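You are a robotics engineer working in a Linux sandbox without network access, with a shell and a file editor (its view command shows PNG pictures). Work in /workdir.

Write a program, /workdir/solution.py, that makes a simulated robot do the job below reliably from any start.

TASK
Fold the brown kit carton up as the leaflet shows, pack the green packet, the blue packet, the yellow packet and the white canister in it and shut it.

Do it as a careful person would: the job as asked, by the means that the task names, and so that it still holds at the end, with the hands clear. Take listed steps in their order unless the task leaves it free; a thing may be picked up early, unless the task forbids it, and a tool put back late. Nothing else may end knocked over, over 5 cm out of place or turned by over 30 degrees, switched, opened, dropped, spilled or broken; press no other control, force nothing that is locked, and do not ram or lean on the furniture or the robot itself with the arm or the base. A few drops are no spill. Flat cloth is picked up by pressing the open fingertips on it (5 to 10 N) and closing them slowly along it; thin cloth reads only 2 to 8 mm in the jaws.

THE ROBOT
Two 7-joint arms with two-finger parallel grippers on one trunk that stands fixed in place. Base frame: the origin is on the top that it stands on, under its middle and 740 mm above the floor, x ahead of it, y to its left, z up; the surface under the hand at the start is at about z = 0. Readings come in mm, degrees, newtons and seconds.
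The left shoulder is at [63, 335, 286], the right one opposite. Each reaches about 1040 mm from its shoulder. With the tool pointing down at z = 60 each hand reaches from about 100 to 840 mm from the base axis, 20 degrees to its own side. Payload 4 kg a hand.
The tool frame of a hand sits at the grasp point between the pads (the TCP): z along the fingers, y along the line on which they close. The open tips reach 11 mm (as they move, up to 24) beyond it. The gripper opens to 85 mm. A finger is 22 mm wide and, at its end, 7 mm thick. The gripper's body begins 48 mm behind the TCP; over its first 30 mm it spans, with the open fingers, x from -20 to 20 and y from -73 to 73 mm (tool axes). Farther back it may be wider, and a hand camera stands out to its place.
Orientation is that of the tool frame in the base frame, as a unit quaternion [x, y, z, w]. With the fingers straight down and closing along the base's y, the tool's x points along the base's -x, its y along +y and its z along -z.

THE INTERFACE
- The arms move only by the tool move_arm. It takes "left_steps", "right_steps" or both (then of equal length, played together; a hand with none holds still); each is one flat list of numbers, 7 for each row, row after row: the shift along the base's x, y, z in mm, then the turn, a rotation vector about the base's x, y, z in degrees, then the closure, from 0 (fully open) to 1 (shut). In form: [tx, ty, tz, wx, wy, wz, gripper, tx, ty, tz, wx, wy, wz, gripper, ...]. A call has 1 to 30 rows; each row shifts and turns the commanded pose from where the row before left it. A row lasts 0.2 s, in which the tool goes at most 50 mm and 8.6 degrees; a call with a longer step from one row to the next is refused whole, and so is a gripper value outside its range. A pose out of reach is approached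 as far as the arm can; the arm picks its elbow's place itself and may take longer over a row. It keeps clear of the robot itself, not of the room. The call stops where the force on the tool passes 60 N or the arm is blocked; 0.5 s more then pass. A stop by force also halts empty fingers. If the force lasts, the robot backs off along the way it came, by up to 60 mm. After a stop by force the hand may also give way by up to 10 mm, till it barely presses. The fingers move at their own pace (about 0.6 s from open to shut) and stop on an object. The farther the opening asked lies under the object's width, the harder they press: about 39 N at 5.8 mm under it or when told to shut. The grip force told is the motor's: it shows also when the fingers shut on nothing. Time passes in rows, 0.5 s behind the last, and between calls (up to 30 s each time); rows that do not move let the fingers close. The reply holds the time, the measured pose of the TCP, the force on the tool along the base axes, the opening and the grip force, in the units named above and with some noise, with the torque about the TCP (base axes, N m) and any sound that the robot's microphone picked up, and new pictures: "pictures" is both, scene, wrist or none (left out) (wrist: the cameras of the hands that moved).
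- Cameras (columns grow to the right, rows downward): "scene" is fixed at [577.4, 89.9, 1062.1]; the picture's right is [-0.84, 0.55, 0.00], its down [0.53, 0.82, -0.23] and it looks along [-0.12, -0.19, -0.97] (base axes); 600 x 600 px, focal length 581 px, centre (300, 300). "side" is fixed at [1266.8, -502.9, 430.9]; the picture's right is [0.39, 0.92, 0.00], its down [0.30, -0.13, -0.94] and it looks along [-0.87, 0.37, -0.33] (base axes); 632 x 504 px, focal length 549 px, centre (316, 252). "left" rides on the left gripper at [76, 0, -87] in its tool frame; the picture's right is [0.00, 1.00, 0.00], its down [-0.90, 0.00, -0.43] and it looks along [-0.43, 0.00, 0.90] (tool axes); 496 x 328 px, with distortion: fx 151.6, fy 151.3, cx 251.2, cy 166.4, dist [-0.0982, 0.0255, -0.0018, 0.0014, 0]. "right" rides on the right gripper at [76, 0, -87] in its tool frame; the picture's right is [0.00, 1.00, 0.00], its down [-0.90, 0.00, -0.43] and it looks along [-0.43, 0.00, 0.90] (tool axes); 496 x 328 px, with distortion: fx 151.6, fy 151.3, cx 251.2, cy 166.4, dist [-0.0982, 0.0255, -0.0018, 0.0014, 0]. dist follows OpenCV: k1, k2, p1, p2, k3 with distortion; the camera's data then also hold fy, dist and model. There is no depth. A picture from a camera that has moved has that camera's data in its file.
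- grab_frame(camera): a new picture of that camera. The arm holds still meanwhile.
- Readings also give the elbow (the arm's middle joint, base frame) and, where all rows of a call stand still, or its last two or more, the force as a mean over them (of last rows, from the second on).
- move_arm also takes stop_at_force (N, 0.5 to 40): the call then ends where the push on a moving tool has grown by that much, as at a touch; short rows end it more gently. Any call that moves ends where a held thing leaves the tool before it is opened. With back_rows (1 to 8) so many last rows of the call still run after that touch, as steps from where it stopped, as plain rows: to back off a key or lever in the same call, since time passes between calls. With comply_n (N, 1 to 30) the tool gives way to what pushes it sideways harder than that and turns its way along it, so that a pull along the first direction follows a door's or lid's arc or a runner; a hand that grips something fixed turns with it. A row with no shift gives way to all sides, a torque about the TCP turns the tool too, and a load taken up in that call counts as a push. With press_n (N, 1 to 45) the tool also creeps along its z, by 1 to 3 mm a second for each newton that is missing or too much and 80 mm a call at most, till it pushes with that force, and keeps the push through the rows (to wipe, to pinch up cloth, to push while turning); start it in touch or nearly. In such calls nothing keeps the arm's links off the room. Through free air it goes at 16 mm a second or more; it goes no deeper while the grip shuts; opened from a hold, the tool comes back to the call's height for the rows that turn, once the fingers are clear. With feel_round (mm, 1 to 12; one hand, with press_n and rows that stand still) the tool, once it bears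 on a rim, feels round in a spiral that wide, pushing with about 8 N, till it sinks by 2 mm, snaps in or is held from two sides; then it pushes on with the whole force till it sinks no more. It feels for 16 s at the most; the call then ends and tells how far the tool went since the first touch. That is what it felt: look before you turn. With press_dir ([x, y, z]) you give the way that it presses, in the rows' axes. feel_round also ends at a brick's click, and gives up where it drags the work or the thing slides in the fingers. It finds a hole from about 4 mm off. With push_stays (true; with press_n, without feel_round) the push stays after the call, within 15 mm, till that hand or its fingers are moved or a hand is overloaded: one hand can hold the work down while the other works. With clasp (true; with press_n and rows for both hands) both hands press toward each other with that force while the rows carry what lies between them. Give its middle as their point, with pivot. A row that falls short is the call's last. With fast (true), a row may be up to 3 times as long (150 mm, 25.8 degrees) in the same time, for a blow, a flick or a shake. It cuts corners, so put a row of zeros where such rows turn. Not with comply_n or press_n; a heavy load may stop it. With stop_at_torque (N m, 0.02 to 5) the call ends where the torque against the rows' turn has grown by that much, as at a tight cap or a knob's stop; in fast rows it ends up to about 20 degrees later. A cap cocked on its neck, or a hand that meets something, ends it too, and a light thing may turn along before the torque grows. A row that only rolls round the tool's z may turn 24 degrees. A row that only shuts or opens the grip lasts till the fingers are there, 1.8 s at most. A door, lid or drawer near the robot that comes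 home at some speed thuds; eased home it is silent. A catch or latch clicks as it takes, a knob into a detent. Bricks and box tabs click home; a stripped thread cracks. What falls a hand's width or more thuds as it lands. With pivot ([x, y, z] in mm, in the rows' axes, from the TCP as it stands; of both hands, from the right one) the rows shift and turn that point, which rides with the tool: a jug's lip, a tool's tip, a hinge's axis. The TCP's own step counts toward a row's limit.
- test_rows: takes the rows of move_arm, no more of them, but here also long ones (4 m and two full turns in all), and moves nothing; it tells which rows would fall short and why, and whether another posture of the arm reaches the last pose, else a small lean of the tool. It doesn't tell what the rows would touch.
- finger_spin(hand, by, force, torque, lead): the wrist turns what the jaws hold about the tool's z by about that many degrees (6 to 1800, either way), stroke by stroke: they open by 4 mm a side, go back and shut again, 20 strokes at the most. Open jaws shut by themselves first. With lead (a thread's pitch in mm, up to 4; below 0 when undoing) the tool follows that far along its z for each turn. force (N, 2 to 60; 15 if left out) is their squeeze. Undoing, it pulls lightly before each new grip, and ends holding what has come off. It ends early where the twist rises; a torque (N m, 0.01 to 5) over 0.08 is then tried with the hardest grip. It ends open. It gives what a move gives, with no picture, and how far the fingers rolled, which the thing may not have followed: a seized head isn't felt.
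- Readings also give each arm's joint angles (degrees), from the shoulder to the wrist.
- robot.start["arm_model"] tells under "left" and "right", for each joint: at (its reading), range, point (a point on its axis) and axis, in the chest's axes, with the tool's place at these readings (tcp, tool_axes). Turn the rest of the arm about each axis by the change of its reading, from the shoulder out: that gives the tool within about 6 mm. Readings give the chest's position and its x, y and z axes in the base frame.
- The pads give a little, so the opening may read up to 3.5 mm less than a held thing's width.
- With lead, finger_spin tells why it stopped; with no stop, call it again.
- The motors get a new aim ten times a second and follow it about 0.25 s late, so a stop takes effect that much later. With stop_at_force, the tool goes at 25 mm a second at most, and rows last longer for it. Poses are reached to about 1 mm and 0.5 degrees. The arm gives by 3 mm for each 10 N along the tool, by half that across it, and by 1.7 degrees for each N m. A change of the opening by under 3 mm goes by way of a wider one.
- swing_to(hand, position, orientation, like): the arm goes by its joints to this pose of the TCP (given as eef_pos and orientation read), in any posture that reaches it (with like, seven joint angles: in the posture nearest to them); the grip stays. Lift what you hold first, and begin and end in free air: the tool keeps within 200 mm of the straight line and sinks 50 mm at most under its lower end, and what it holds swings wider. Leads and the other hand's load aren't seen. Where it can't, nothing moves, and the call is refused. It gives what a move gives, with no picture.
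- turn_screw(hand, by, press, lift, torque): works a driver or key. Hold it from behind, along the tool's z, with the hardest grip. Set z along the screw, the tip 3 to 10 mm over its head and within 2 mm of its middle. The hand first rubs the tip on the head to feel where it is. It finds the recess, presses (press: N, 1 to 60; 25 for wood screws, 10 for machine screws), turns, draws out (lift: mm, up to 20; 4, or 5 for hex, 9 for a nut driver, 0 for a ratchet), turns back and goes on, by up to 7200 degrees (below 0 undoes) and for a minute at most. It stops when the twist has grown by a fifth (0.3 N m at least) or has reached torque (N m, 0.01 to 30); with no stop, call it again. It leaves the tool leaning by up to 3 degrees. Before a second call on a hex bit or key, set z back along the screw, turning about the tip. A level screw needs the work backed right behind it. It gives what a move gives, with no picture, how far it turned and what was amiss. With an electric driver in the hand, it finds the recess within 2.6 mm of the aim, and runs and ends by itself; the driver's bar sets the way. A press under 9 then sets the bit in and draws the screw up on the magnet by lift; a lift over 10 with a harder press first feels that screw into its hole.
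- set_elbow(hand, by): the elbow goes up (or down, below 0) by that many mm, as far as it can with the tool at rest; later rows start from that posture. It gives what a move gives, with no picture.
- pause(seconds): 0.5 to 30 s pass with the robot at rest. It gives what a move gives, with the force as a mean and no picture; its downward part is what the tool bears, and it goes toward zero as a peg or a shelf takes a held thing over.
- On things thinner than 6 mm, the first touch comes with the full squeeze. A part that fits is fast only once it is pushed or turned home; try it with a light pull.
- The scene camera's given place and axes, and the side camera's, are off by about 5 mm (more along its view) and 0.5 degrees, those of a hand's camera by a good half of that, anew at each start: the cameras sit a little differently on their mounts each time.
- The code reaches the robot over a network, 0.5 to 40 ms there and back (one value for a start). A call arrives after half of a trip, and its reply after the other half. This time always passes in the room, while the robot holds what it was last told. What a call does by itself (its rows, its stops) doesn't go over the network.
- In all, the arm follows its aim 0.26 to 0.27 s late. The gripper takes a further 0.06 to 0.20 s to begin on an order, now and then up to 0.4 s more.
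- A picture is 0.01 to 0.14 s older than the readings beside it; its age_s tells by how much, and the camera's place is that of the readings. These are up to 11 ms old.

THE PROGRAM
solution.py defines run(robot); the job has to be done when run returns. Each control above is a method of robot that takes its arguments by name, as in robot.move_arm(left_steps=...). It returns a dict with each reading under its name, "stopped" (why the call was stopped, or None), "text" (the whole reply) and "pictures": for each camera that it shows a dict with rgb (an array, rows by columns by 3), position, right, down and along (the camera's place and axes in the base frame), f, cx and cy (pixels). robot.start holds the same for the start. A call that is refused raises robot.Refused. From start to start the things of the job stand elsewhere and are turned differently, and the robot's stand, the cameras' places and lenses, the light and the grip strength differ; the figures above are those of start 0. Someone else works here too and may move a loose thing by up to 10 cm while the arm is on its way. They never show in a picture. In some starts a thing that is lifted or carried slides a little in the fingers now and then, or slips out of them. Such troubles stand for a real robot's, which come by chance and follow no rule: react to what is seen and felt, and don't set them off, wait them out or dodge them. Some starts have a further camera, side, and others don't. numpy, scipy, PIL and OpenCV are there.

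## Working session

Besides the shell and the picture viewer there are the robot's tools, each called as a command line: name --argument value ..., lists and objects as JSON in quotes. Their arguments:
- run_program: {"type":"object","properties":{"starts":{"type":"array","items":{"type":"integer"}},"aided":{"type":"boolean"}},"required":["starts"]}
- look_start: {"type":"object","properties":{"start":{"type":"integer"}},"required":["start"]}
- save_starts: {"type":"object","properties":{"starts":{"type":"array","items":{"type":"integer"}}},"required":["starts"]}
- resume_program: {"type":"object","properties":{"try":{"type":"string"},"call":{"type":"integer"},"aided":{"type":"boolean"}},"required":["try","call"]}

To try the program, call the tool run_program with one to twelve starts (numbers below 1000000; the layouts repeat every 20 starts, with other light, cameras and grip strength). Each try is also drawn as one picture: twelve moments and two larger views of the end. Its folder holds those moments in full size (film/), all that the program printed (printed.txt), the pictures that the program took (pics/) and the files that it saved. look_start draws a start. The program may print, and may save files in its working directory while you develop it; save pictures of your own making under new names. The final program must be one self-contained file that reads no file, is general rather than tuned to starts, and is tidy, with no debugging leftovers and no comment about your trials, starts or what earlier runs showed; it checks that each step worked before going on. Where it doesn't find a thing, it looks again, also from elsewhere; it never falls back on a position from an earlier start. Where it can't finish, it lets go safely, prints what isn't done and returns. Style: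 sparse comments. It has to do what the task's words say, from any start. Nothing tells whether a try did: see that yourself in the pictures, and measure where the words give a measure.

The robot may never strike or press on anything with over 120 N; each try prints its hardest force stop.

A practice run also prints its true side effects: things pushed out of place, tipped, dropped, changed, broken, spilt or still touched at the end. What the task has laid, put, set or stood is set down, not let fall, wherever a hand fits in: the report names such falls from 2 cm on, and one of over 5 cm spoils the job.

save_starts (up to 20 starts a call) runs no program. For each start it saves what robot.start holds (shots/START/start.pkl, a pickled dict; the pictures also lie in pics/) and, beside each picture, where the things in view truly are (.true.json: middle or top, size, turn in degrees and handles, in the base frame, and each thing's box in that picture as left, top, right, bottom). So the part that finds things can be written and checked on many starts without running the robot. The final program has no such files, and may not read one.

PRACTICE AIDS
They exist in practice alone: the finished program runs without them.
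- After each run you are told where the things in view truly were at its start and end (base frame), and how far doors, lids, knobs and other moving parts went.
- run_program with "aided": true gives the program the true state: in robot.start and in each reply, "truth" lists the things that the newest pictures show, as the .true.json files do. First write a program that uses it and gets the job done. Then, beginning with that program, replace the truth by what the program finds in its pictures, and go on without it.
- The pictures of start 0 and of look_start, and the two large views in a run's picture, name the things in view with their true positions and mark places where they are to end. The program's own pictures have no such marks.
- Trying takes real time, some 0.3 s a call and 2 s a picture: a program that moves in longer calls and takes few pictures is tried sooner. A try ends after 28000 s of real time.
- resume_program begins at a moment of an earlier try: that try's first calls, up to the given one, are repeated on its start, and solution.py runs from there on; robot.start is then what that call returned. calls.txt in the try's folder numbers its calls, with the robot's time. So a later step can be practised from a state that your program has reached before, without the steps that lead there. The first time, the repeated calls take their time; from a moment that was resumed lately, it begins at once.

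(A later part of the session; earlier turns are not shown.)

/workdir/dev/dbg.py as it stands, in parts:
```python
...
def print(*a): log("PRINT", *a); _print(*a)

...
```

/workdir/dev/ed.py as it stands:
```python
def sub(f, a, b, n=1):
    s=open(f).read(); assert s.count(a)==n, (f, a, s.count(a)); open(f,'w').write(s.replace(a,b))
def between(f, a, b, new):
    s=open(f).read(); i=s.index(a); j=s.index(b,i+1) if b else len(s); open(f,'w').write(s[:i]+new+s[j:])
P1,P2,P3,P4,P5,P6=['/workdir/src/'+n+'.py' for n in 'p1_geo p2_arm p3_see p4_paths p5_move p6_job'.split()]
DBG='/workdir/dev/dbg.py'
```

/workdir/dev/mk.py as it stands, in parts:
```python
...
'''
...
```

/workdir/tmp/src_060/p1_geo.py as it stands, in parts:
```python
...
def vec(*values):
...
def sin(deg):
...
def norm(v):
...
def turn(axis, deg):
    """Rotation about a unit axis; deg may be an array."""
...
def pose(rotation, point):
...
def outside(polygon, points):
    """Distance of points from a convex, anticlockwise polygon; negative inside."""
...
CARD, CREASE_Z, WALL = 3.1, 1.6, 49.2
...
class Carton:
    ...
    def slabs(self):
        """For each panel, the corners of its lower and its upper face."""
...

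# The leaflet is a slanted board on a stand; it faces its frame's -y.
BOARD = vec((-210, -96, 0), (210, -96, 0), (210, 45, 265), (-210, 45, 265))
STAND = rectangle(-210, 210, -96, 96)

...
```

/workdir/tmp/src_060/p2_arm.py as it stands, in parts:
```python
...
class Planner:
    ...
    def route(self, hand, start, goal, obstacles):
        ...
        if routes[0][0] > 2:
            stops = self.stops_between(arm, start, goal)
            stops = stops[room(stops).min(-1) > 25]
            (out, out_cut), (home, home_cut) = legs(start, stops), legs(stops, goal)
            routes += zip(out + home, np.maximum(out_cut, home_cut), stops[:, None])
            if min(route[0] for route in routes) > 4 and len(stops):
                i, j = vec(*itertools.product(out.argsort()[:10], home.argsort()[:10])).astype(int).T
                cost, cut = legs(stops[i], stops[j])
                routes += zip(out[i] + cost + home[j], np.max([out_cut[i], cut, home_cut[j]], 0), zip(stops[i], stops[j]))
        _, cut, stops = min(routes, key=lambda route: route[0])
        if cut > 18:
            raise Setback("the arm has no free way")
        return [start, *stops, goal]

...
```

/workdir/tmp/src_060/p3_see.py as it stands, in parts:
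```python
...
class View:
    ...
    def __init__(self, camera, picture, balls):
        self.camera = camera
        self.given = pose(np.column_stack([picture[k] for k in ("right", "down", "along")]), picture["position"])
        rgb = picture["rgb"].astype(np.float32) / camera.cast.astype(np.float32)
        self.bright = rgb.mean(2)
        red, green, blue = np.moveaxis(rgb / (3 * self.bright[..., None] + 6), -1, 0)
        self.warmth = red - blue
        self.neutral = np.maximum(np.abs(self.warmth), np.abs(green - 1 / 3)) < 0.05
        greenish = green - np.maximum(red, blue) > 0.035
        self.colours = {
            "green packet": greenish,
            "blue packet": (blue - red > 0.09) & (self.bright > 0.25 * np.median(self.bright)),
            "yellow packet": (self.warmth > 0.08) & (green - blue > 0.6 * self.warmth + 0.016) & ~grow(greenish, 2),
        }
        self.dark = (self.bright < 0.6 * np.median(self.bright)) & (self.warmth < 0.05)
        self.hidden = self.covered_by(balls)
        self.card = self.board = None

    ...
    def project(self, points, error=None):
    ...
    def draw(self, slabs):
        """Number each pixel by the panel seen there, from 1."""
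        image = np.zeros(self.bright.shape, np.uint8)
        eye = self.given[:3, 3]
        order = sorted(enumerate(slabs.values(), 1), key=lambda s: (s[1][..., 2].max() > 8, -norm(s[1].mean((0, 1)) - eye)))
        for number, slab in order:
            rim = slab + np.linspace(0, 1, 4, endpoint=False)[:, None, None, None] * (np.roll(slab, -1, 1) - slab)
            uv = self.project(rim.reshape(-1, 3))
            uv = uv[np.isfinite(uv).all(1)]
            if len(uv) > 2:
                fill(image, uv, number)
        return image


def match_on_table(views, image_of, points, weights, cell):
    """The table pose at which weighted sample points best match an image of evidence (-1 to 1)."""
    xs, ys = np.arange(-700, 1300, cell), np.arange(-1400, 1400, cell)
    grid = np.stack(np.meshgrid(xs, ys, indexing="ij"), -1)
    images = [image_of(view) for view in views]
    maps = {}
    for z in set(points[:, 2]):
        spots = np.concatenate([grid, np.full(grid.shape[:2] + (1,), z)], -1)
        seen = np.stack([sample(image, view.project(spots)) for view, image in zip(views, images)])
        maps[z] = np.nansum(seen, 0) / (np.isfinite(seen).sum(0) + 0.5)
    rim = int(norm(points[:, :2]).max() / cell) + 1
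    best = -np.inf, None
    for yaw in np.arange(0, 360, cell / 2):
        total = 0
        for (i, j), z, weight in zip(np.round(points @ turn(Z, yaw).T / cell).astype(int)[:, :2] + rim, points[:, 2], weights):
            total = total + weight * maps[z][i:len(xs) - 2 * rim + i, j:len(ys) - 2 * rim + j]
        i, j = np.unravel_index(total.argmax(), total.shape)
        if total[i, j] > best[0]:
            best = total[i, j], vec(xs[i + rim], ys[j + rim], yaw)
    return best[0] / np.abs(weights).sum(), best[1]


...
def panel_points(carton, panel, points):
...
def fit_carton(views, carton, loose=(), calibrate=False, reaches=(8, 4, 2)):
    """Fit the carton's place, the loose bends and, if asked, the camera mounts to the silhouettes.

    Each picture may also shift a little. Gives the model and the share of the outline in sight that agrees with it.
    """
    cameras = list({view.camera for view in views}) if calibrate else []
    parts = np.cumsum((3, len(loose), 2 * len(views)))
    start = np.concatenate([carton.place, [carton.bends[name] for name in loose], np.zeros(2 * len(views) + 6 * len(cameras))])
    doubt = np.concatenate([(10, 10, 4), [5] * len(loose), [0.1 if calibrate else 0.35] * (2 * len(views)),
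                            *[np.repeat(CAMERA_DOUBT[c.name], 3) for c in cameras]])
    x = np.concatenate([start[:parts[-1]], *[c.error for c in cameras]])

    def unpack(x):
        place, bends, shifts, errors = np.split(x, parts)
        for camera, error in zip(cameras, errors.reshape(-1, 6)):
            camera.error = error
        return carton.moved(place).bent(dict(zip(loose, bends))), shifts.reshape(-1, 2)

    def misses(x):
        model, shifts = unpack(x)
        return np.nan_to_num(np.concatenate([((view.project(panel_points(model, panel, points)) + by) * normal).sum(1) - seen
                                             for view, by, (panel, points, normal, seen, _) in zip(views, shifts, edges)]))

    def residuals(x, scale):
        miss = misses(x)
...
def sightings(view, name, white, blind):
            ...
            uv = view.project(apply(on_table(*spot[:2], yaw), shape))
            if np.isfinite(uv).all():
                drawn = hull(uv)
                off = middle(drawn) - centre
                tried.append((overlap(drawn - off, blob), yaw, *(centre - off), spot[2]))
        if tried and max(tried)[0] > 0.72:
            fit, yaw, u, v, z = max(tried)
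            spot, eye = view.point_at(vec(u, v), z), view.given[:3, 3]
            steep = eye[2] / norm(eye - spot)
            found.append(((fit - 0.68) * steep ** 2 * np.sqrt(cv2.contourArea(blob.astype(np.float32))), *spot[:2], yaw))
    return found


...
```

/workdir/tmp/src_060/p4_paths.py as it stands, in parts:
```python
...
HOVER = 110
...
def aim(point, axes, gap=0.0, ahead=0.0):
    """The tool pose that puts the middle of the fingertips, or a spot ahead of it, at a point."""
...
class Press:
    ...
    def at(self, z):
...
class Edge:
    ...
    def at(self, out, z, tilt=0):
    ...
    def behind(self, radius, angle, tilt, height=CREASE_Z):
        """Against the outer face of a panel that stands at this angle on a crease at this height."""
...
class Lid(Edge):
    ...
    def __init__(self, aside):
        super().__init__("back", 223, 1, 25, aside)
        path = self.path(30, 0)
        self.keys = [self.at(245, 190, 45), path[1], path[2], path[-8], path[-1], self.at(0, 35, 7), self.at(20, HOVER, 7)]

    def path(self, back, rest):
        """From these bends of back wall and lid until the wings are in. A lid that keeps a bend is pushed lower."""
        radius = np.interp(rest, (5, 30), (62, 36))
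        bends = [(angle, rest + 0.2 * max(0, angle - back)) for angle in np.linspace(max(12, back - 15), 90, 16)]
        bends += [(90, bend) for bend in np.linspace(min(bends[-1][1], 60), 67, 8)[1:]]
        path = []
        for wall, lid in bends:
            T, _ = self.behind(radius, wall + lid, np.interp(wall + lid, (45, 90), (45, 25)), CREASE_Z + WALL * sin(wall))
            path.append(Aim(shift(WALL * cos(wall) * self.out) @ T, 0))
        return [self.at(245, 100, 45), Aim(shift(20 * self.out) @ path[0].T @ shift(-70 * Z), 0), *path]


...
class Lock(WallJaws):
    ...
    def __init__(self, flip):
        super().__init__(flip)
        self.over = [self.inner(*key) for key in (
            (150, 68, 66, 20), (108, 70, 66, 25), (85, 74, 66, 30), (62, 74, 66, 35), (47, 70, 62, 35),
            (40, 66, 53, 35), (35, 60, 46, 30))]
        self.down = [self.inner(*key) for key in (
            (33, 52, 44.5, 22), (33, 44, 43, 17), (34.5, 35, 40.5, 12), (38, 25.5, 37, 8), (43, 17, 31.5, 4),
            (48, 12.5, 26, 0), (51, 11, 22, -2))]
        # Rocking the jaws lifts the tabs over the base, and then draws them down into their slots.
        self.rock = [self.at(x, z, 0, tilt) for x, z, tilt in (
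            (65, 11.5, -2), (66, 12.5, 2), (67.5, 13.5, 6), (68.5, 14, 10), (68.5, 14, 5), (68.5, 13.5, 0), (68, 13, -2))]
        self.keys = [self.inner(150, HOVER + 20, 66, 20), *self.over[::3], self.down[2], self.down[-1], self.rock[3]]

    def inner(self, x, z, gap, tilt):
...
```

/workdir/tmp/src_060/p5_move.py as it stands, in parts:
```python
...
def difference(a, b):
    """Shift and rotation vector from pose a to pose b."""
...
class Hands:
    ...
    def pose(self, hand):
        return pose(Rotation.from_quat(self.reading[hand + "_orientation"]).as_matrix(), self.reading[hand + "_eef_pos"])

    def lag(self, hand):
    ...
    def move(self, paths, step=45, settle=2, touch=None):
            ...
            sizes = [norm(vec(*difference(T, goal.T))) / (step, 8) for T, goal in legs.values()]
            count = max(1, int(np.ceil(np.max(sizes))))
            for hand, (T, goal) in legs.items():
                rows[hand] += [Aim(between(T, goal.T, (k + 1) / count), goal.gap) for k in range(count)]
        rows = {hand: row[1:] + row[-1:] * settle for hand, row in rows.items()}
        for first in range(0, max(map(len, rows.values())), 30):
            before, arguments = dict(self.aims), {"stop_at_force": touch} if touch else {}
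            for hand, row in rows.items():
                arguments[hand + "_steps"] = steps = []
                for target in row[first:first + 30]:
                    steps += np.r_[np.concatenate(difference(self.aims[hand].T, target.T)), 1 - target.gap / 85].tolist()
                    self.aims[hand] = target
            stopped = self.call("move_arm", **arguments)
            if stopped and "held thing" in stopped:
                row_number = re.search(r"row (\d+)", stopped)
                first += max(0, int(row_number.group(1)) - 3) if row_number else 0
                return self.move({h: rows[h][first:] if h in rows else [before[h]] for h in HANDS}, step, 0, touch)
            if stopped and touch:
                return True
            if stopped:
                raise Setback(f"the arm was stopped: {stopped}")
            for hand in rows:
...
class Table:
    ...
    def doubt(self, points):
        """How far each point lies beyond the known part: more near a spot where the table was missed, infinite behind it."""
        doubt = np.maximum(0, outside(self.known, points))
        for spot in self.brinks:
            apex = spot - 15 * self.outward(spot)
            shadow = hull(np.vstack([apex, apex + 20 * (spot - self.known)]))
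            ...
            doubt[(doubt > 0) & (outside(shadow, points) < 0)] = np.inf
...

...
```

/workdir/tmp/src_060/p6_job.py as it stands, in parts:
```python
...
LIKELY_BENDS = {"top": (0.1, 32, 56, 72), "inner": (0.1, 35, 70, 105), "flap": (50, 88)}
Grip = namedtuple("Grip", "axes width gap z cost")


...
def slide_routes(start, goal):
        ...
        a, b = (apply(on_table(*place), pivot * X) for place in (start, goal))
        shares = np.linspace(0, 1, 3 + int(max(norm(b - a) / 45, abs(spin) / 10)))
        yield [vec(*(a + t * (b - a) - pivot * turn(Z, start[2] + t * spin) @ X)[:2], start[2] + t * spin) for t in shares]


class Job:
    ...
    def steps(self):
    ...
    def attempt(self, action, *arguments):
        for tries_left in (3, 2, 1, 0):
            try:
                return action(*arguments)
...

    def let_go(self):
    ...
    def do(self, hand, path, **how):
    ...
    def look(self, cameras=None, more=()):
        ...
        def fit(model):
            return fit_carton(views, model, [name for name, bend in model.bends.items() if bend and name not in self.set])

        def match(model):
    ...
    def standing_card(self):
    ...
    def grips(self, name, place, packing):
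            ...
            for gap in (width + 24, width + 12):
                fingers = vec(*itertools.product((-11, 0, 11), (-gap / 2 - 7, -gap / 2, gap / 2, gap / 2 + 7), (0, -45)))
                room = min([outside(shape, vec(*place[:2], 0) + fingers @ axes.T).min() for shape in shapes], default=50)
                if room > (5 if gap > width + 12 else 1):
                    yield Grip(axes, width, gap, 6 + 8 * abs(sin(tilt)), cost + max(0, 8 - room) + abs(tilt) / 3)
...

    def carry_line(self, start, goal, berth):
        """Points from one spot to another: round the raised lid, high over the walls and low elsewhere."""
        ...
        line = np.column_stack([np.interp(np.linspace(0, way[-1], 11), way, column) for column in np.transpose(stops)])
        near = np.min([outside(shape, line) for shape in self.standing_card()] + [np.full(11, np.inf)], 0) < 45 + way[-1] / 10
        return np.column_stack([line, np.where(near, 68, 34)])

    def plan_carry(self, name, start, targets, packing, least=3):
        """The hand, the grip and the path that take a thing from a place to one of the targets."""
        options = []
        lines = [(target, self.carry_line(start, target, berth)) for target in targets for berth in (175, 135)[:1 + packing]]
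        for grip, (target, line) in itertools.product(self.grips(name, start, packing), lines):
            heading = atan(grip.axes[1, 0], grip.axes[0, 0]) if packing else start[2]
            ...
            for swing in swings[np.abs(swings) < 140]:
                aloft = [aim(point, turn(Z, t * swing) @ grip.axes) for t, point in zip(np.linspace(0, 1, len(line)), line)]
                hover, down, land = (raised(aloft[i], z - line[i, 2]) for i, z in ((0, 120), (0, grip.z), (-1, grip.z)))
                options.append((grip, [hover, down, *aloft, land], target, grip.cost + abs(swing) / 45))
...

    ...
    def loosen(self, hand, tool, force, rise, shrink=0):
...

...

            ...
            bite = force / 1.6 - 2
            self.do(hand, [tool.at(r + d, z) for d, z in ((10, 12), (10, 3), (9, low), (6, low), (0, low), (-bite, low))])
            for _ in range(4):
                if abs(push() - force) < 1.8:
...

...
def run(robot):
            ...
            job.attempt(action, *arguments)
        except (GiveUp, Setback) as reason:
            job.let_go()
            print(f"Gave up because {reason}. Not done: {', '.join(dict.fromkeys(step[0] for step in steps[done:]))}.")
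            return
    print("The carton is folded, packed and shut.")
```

```bash
cd /workdir; cat > tmp/e1.py <<'E'
import sys; sys.path.insert(0,'dev')
from ed import *
sub(P1,'''# The leaflet is a slanted board on a stand; it faces its frame's -y.
BOARD = vec((-210, -96, 0), (210, -96, 0), (210, 45, 265), (-210, 45, 265))
''','''# The leaflet is a slanted board on a stand; it faces its frame's -y.
''')
sub(P2,'''                routes += zip(out[i] + cost + home[j], np.max([out_cut[i], cut, home_cut[j]], 0), zip(stops[i], stops[j]))
''','''                cut = np.max([out_cut[i], cut, home_cut[j]], 0)
                routes += zip(out[i] + cost + home[j], cut, zip(stops[i], stops[j]))
''')
sub(P3,"self.card = self.board = None","self.card = None")
sub(P3,'''        order = sorted(enumerate(slabs.values(), 1), key=lambda s: (s[1][..., 2].max() > 8, -norm(s[1].mean((0, 1)) - eye)))
''','''        order = sorted(enumerate(slabs.values(), 1),
                       key=lambda s: (s[1][..., 2].max() > 8, -norm(s[1].mean((0, 1)) - eye)))
''')
sub(P3,'''        total = 0
        for (i, j), z, weight in zip(np.round(points @ turn(Z, yaw).T / cell).astype(int)[:, :2] + rim, points[:, 2], weights):
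''','''        total, cells = 0, np.round(points @ turn(Z, yaw).T / cell).astype(int)[:, :2] + rim
        for (i, j), z, weight in zip(cells, points[:, 2], weights):
''')
sub(P3,'''    start = np.concatenate([carton.place, [carton.bends[name] for name in loose], np.zeros(2 * len(views) + 6 * len(cameras))])
''','''    start = np.concatenate([carton.place, [carton.bends[name] for name in loose],
                            np.zeros(2 * len(views) + 6 * len(cameras))])
''')
sub(P3,'''        return np.nan_to_num(np.concatenate([((view.project(panel_points(model, panel, points)) + by) * normal).sum(1) - seen
                                             for view, by, (panel, points, normal, seen, _) in zip(views, shifts, edges)]))
''','''        return np.nan_to_num(np.concatenate([
            ((view.project(panel_points(model, panel, points)) + by) * normal).sum(1) - seen
            for view, by, (panel, points, normal, seen, _) in zip(views, shifts, edges)]))
''')
sub(P3,'''            steep = eye[2] / norm(eye - spot)
            found.append(((fit - 0.68) * steep ** 2 * np.sqrt(cv2.contourArea(blob.astype(np.float32))), *spot[:2], yaw))
''','''            steep, size = eye[2] / norm(eye - spot), np.sqrt(cv2.contourArea(blob.astype(np.float32)))
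            found.append(((fit - 0.68) * steep ** 2 * size, *spot[:2], yaw))
''')
sub(P4,'''        self.keys = [self.at(245, 190, 45), path[1], path[2], path[-8], path[-1], self.at(0, 35, 7), self.at(20, HOVER, 7)]
''','''        self.keys = [self.at(245, 190, 45), path[1], path[2], path[-8], path[-1],
                     self.at(0, 35, 7), self.at(20, HOVER, 7)]
''')
sub(P4,'''            T, _ = self.behind(radius, wall + lid, np.interp(wall + lid, (45, 90), (45, 25)), CREASE_Z + WALL * sin(wall))
''','''            tilt = np.interp(wall + lid, (45, 90), (45, 25))
            T, _ = self.behind(radius, wall + lid, tilt, CREASE_Z + WALL * sin(wall))
''')
sub(P4,'''            (65, 11.5, -2), (66, 12.5, 2), (67.5, 13.5, 6), (68.5, 14, 10), (68.5, 14, 5), (68.5, 13.5, 0), (68, 13, -2))]
''','''            (65, 11.5, -2), (66, 12.5, 2), (67.5, 13.5, 6), (68.5, 14, 10),
            (68.5, 14, 5), (68.5, 13.5, 0), (68, 13, -2))]
''')
sub(P5,'''        return pose(Rotation.from_quat(self.reading[hand + "_orientation"]).as_matrix(), self.reading[hand + "_eef_pos"])
''','''        axes = Rotation.from_quat(self.reading[hand + "_orientation"]).as_matrix()
        return pose(axes, self.reading[hand + "_eef_pos"])
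''')
sub(P5,'''                arguments[hand + "_steps"] = steps = []
                for target in row[first:first + 30]:
                    steps += np.r_[np.concatenate(difference(self.aims[hand].T, target.T)), 1 - target.gap / 85].tolist()
                    self.aims[hand] = target
''','''                steps = []
                for target in row[first:first + 30]:
                    steps += [*np.concatenate(difference(self.aims[hand].T, target.T)), 1 - target.gap / 85]
                    self.aims[hand] = target
                arguments[hand + "_steps"] = vec(*steps).tolist()
''')
sub(P5,'''"""How far each point lies beyond the known part: more near a spot where the table was missed, infinite behind it."""''',
 '''"""How far points lie beyond the known part: more near a spot without table, and infinite behind it."""''')
sub(P6,'''        shares = np.linspace(0, 1, 3 + int(max(norm(b - a) / 45, abs(spin) / 10)))
        yield [vec(*(a + t * (b - a) - pivot * turn(Z, start[2] + t * spin) @ X)[:2], start[2] + t * spin) for t in shares]
''','''        count = 3 + int(max(norm(b - a) / 45, abs(spin) / 10))
        yield [vec(*(point - pivot * turn(Z, yaw) @ X)[:2], yaw)
               for point, yaw in zip(np.linspace(a, b, count), start[2] + np.linspace(0, spin, count))]
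''')
sub(P6,'''            return fit_carton(views, model, [name for name, bend in model.bends.items() if bend and name not in self.set])
''','''            free = [name for name, bend in model.bends.items() if bend and name not in self.set]
            return fit_carton(views, model, free)
''')
sub(P6,'''                fingers = vec(*itertools.product((-11, 0, 11), (-gap / 2 - 7, -gap / 2, gap / 2, gap / 2 + 7), (0, -45)))
                room = min([outside(shape, vec(*place[:2], 0) + fingers @ axes.T).min() for shape in shapes], default=50)
''','''                faces = -gap / 2 - 7, -gap / 2, gap / 2, gap / 2 + 7
                fingers = vec(*place[:2], 0) + vec(*itertools.product((-11, 0, 11), faces, (0, -45))) @ axes.T
                room = min([outside(shape, fingers).min() for shape in shapes], default=50)
''')
sub(P6,'''        near = np.min([outside(shape, line) for shape in self.standing_card()] + [np.full(11, np.inf)], 0) < 45 + way[-1] / 10
        return np.column_stack([line, np.where(near, 68, 34)])
''','''        away = np.min([outside(shape, line) for shape in self.standing_card()] + [np.full(11, np.inf)], 0)
        return np.column_stack([line, np.where(away < 45 + way[-1] / 10, 68, 34)])
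''')
sub(P6,'''        options = []
        lines = [(target, self.carry_line(start, target, berth)) for target in targets for berth in (175, 135)[:1 + packing]]
''','''        options, berths = [], (175, 135) if packing else (175,)
        lines = [(target, self.carry_line(start, target, berth)) for target in targets for berth in berths]
''')
sub(P6,'''                aloft = [aim(point, turn(Z, t * swing) @ grip.axes) for t, point in zip(np.linspace(0, 1, len(line)), line)]
''','''                aloft = list(map(aim, line, turn(Z, np.linspace(0, swing, len(line))) @ grip.axes))
''')
sub(P6,'''            self.do(hand, [tool.at(r + d, z) for d, z in ((10, 12), (10, 3), (9, low), (6, low), (0, low), (-bite, low))])
''','''            self.do(hand, [tool.at(r + 10, z) for z in (12, 3)] + [tool.at(r + d, low) for d in (9, 6, 0, -bite)])
''')
sub(P6,'''        for tries_left in (3, 2, 1, 0):
''','''        for tries_left in reversed(range(ATTEMPTS)):
''')
sub(P6,'''Grip = namedtuple("Grip", "axes width gap z cost")
''','''ATTEMPTS = 6
Grip = namedtuple("Grip", "axes width gap z cost")
''')
sub(P6,'''        except (GiveUp, Setback) as reason:
            job.let_go()
            print(f"Gave up because {reason}. Not done: {', '.join(dict.fromkeys(step[0] for step in steps[done:]))}.")
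            return
''','''        except Exception as reason:
            job.let_go()
            print(f"Gave up: {reason!r}. Not done: {', '.join(dict.fromkeys(step[0] for step in steps[done:]))}.")
            return
''')
E
python3 tmp/e1.py; awk 'length>120{print FILENAME":"FNR": "$0}' src/*.py; python3 dev/mk.py final; cat tmp/pk4.py | head -60
```

```text
1934 lines
import sys; sys.path.insert(0,'/workdir/dev')
from off import *
from multiprocessing import Pool
def edge(st):
    L=st%20
    if L in (3,4,9,17): e={3:487,4:510,9:552,17:500}[L]; return lambda p:p[0]<e
    if L in (10,11): return lambda p:p[0]<628
    e={1:630,6:610,7:630,13:600,15:600,16:600,19:600}.get(L,640); return lambda p:p[0]+p[1]<e
def one(a):
    run,st=a; j=load(run,st,1); on=edge(st); out=[]; t0=time.time()
    def table_under(pts):
        while 0<j.table.doubt(pts).max()<np.inf:
            s=pts[j.table.doubt(pts).argmax(),:2]; j.table.learn(s,on(s))
        return j.table.doubt(pts).max()==0
    def carry(name,targets,packing):
        p=j.plan_carry(name,j.things[name][1],targets,packing,-3)
        if p is None: raise Setback('no plan '+name)
        out.append(f"{name[0]}{'P' if packing else 'a'}{p[0].hand[0]}{p[0].score+p[1].cost:.0f}t{np.degrees(np.arccos(-p[1].axes[2,2])):.0f}")
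        j.things[name]=name,p[3]; return p[0].hand
    def slide(place): j.carton=j.carton.moved(place); out.append(str(place.round().astype(int)))
    j.table_under=table_under; j.carry=carry; j.slide=slide; j.look_round=j.withdraw=lambda *a:None; j.look=lambda *a:[]; j.note_things=lambda v,n=THINGS:dict(j.things)
    try:
        j.settle(TRAY_STAGE); j.carton=j.carton.bent(LOCKED); j.set=LOCKED
        j.carton=j.carton.bent({('ear',-1,s):88 for s in SIGNS}); j.settle(LID_STAGE)
        j.carton=j.carton.bent({'back':30,'flap':48,('wing',1):86,('wing',-1):86})
        for n in THINGS: j.pack(n)
    except (Setback,GiveUp) as e: out.append('FAIL '+repr(e))
    print(st,*out,'%.0fs'%(time.time()-t0),flush=True)
L=[(58,s) for s in (202,204,205,214,300,301,303,306,307,310,317,318)]+[(55,s) for s in (208,209,211,212,213,215,216,219)]
if len(sys.argv)>1: L=[a for a in L if str(a[1]) in sys.argv]
with Pool(2) as P: P.map(one,L,1)
```

```bash
cd /workdir; OMP_NUM_THREADS=1 python3 tmp/pk4.py 202 303; python3 dev/mk.py final
```

```text
202 gar27t0 bar26t0 [ 410 -100   58] [ 305 -220 -120] gPr24t15 bPr24t15 yar12t33 yPl10t0 wPr6t15 19s
303 yar25t0 war23t18 [410 -60 331] [ 270 -300 -120] gPr17t15 bar15t0 bPr6t15 yPl2t15 war5t18 wPl21t0 102s
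1934 lines
```

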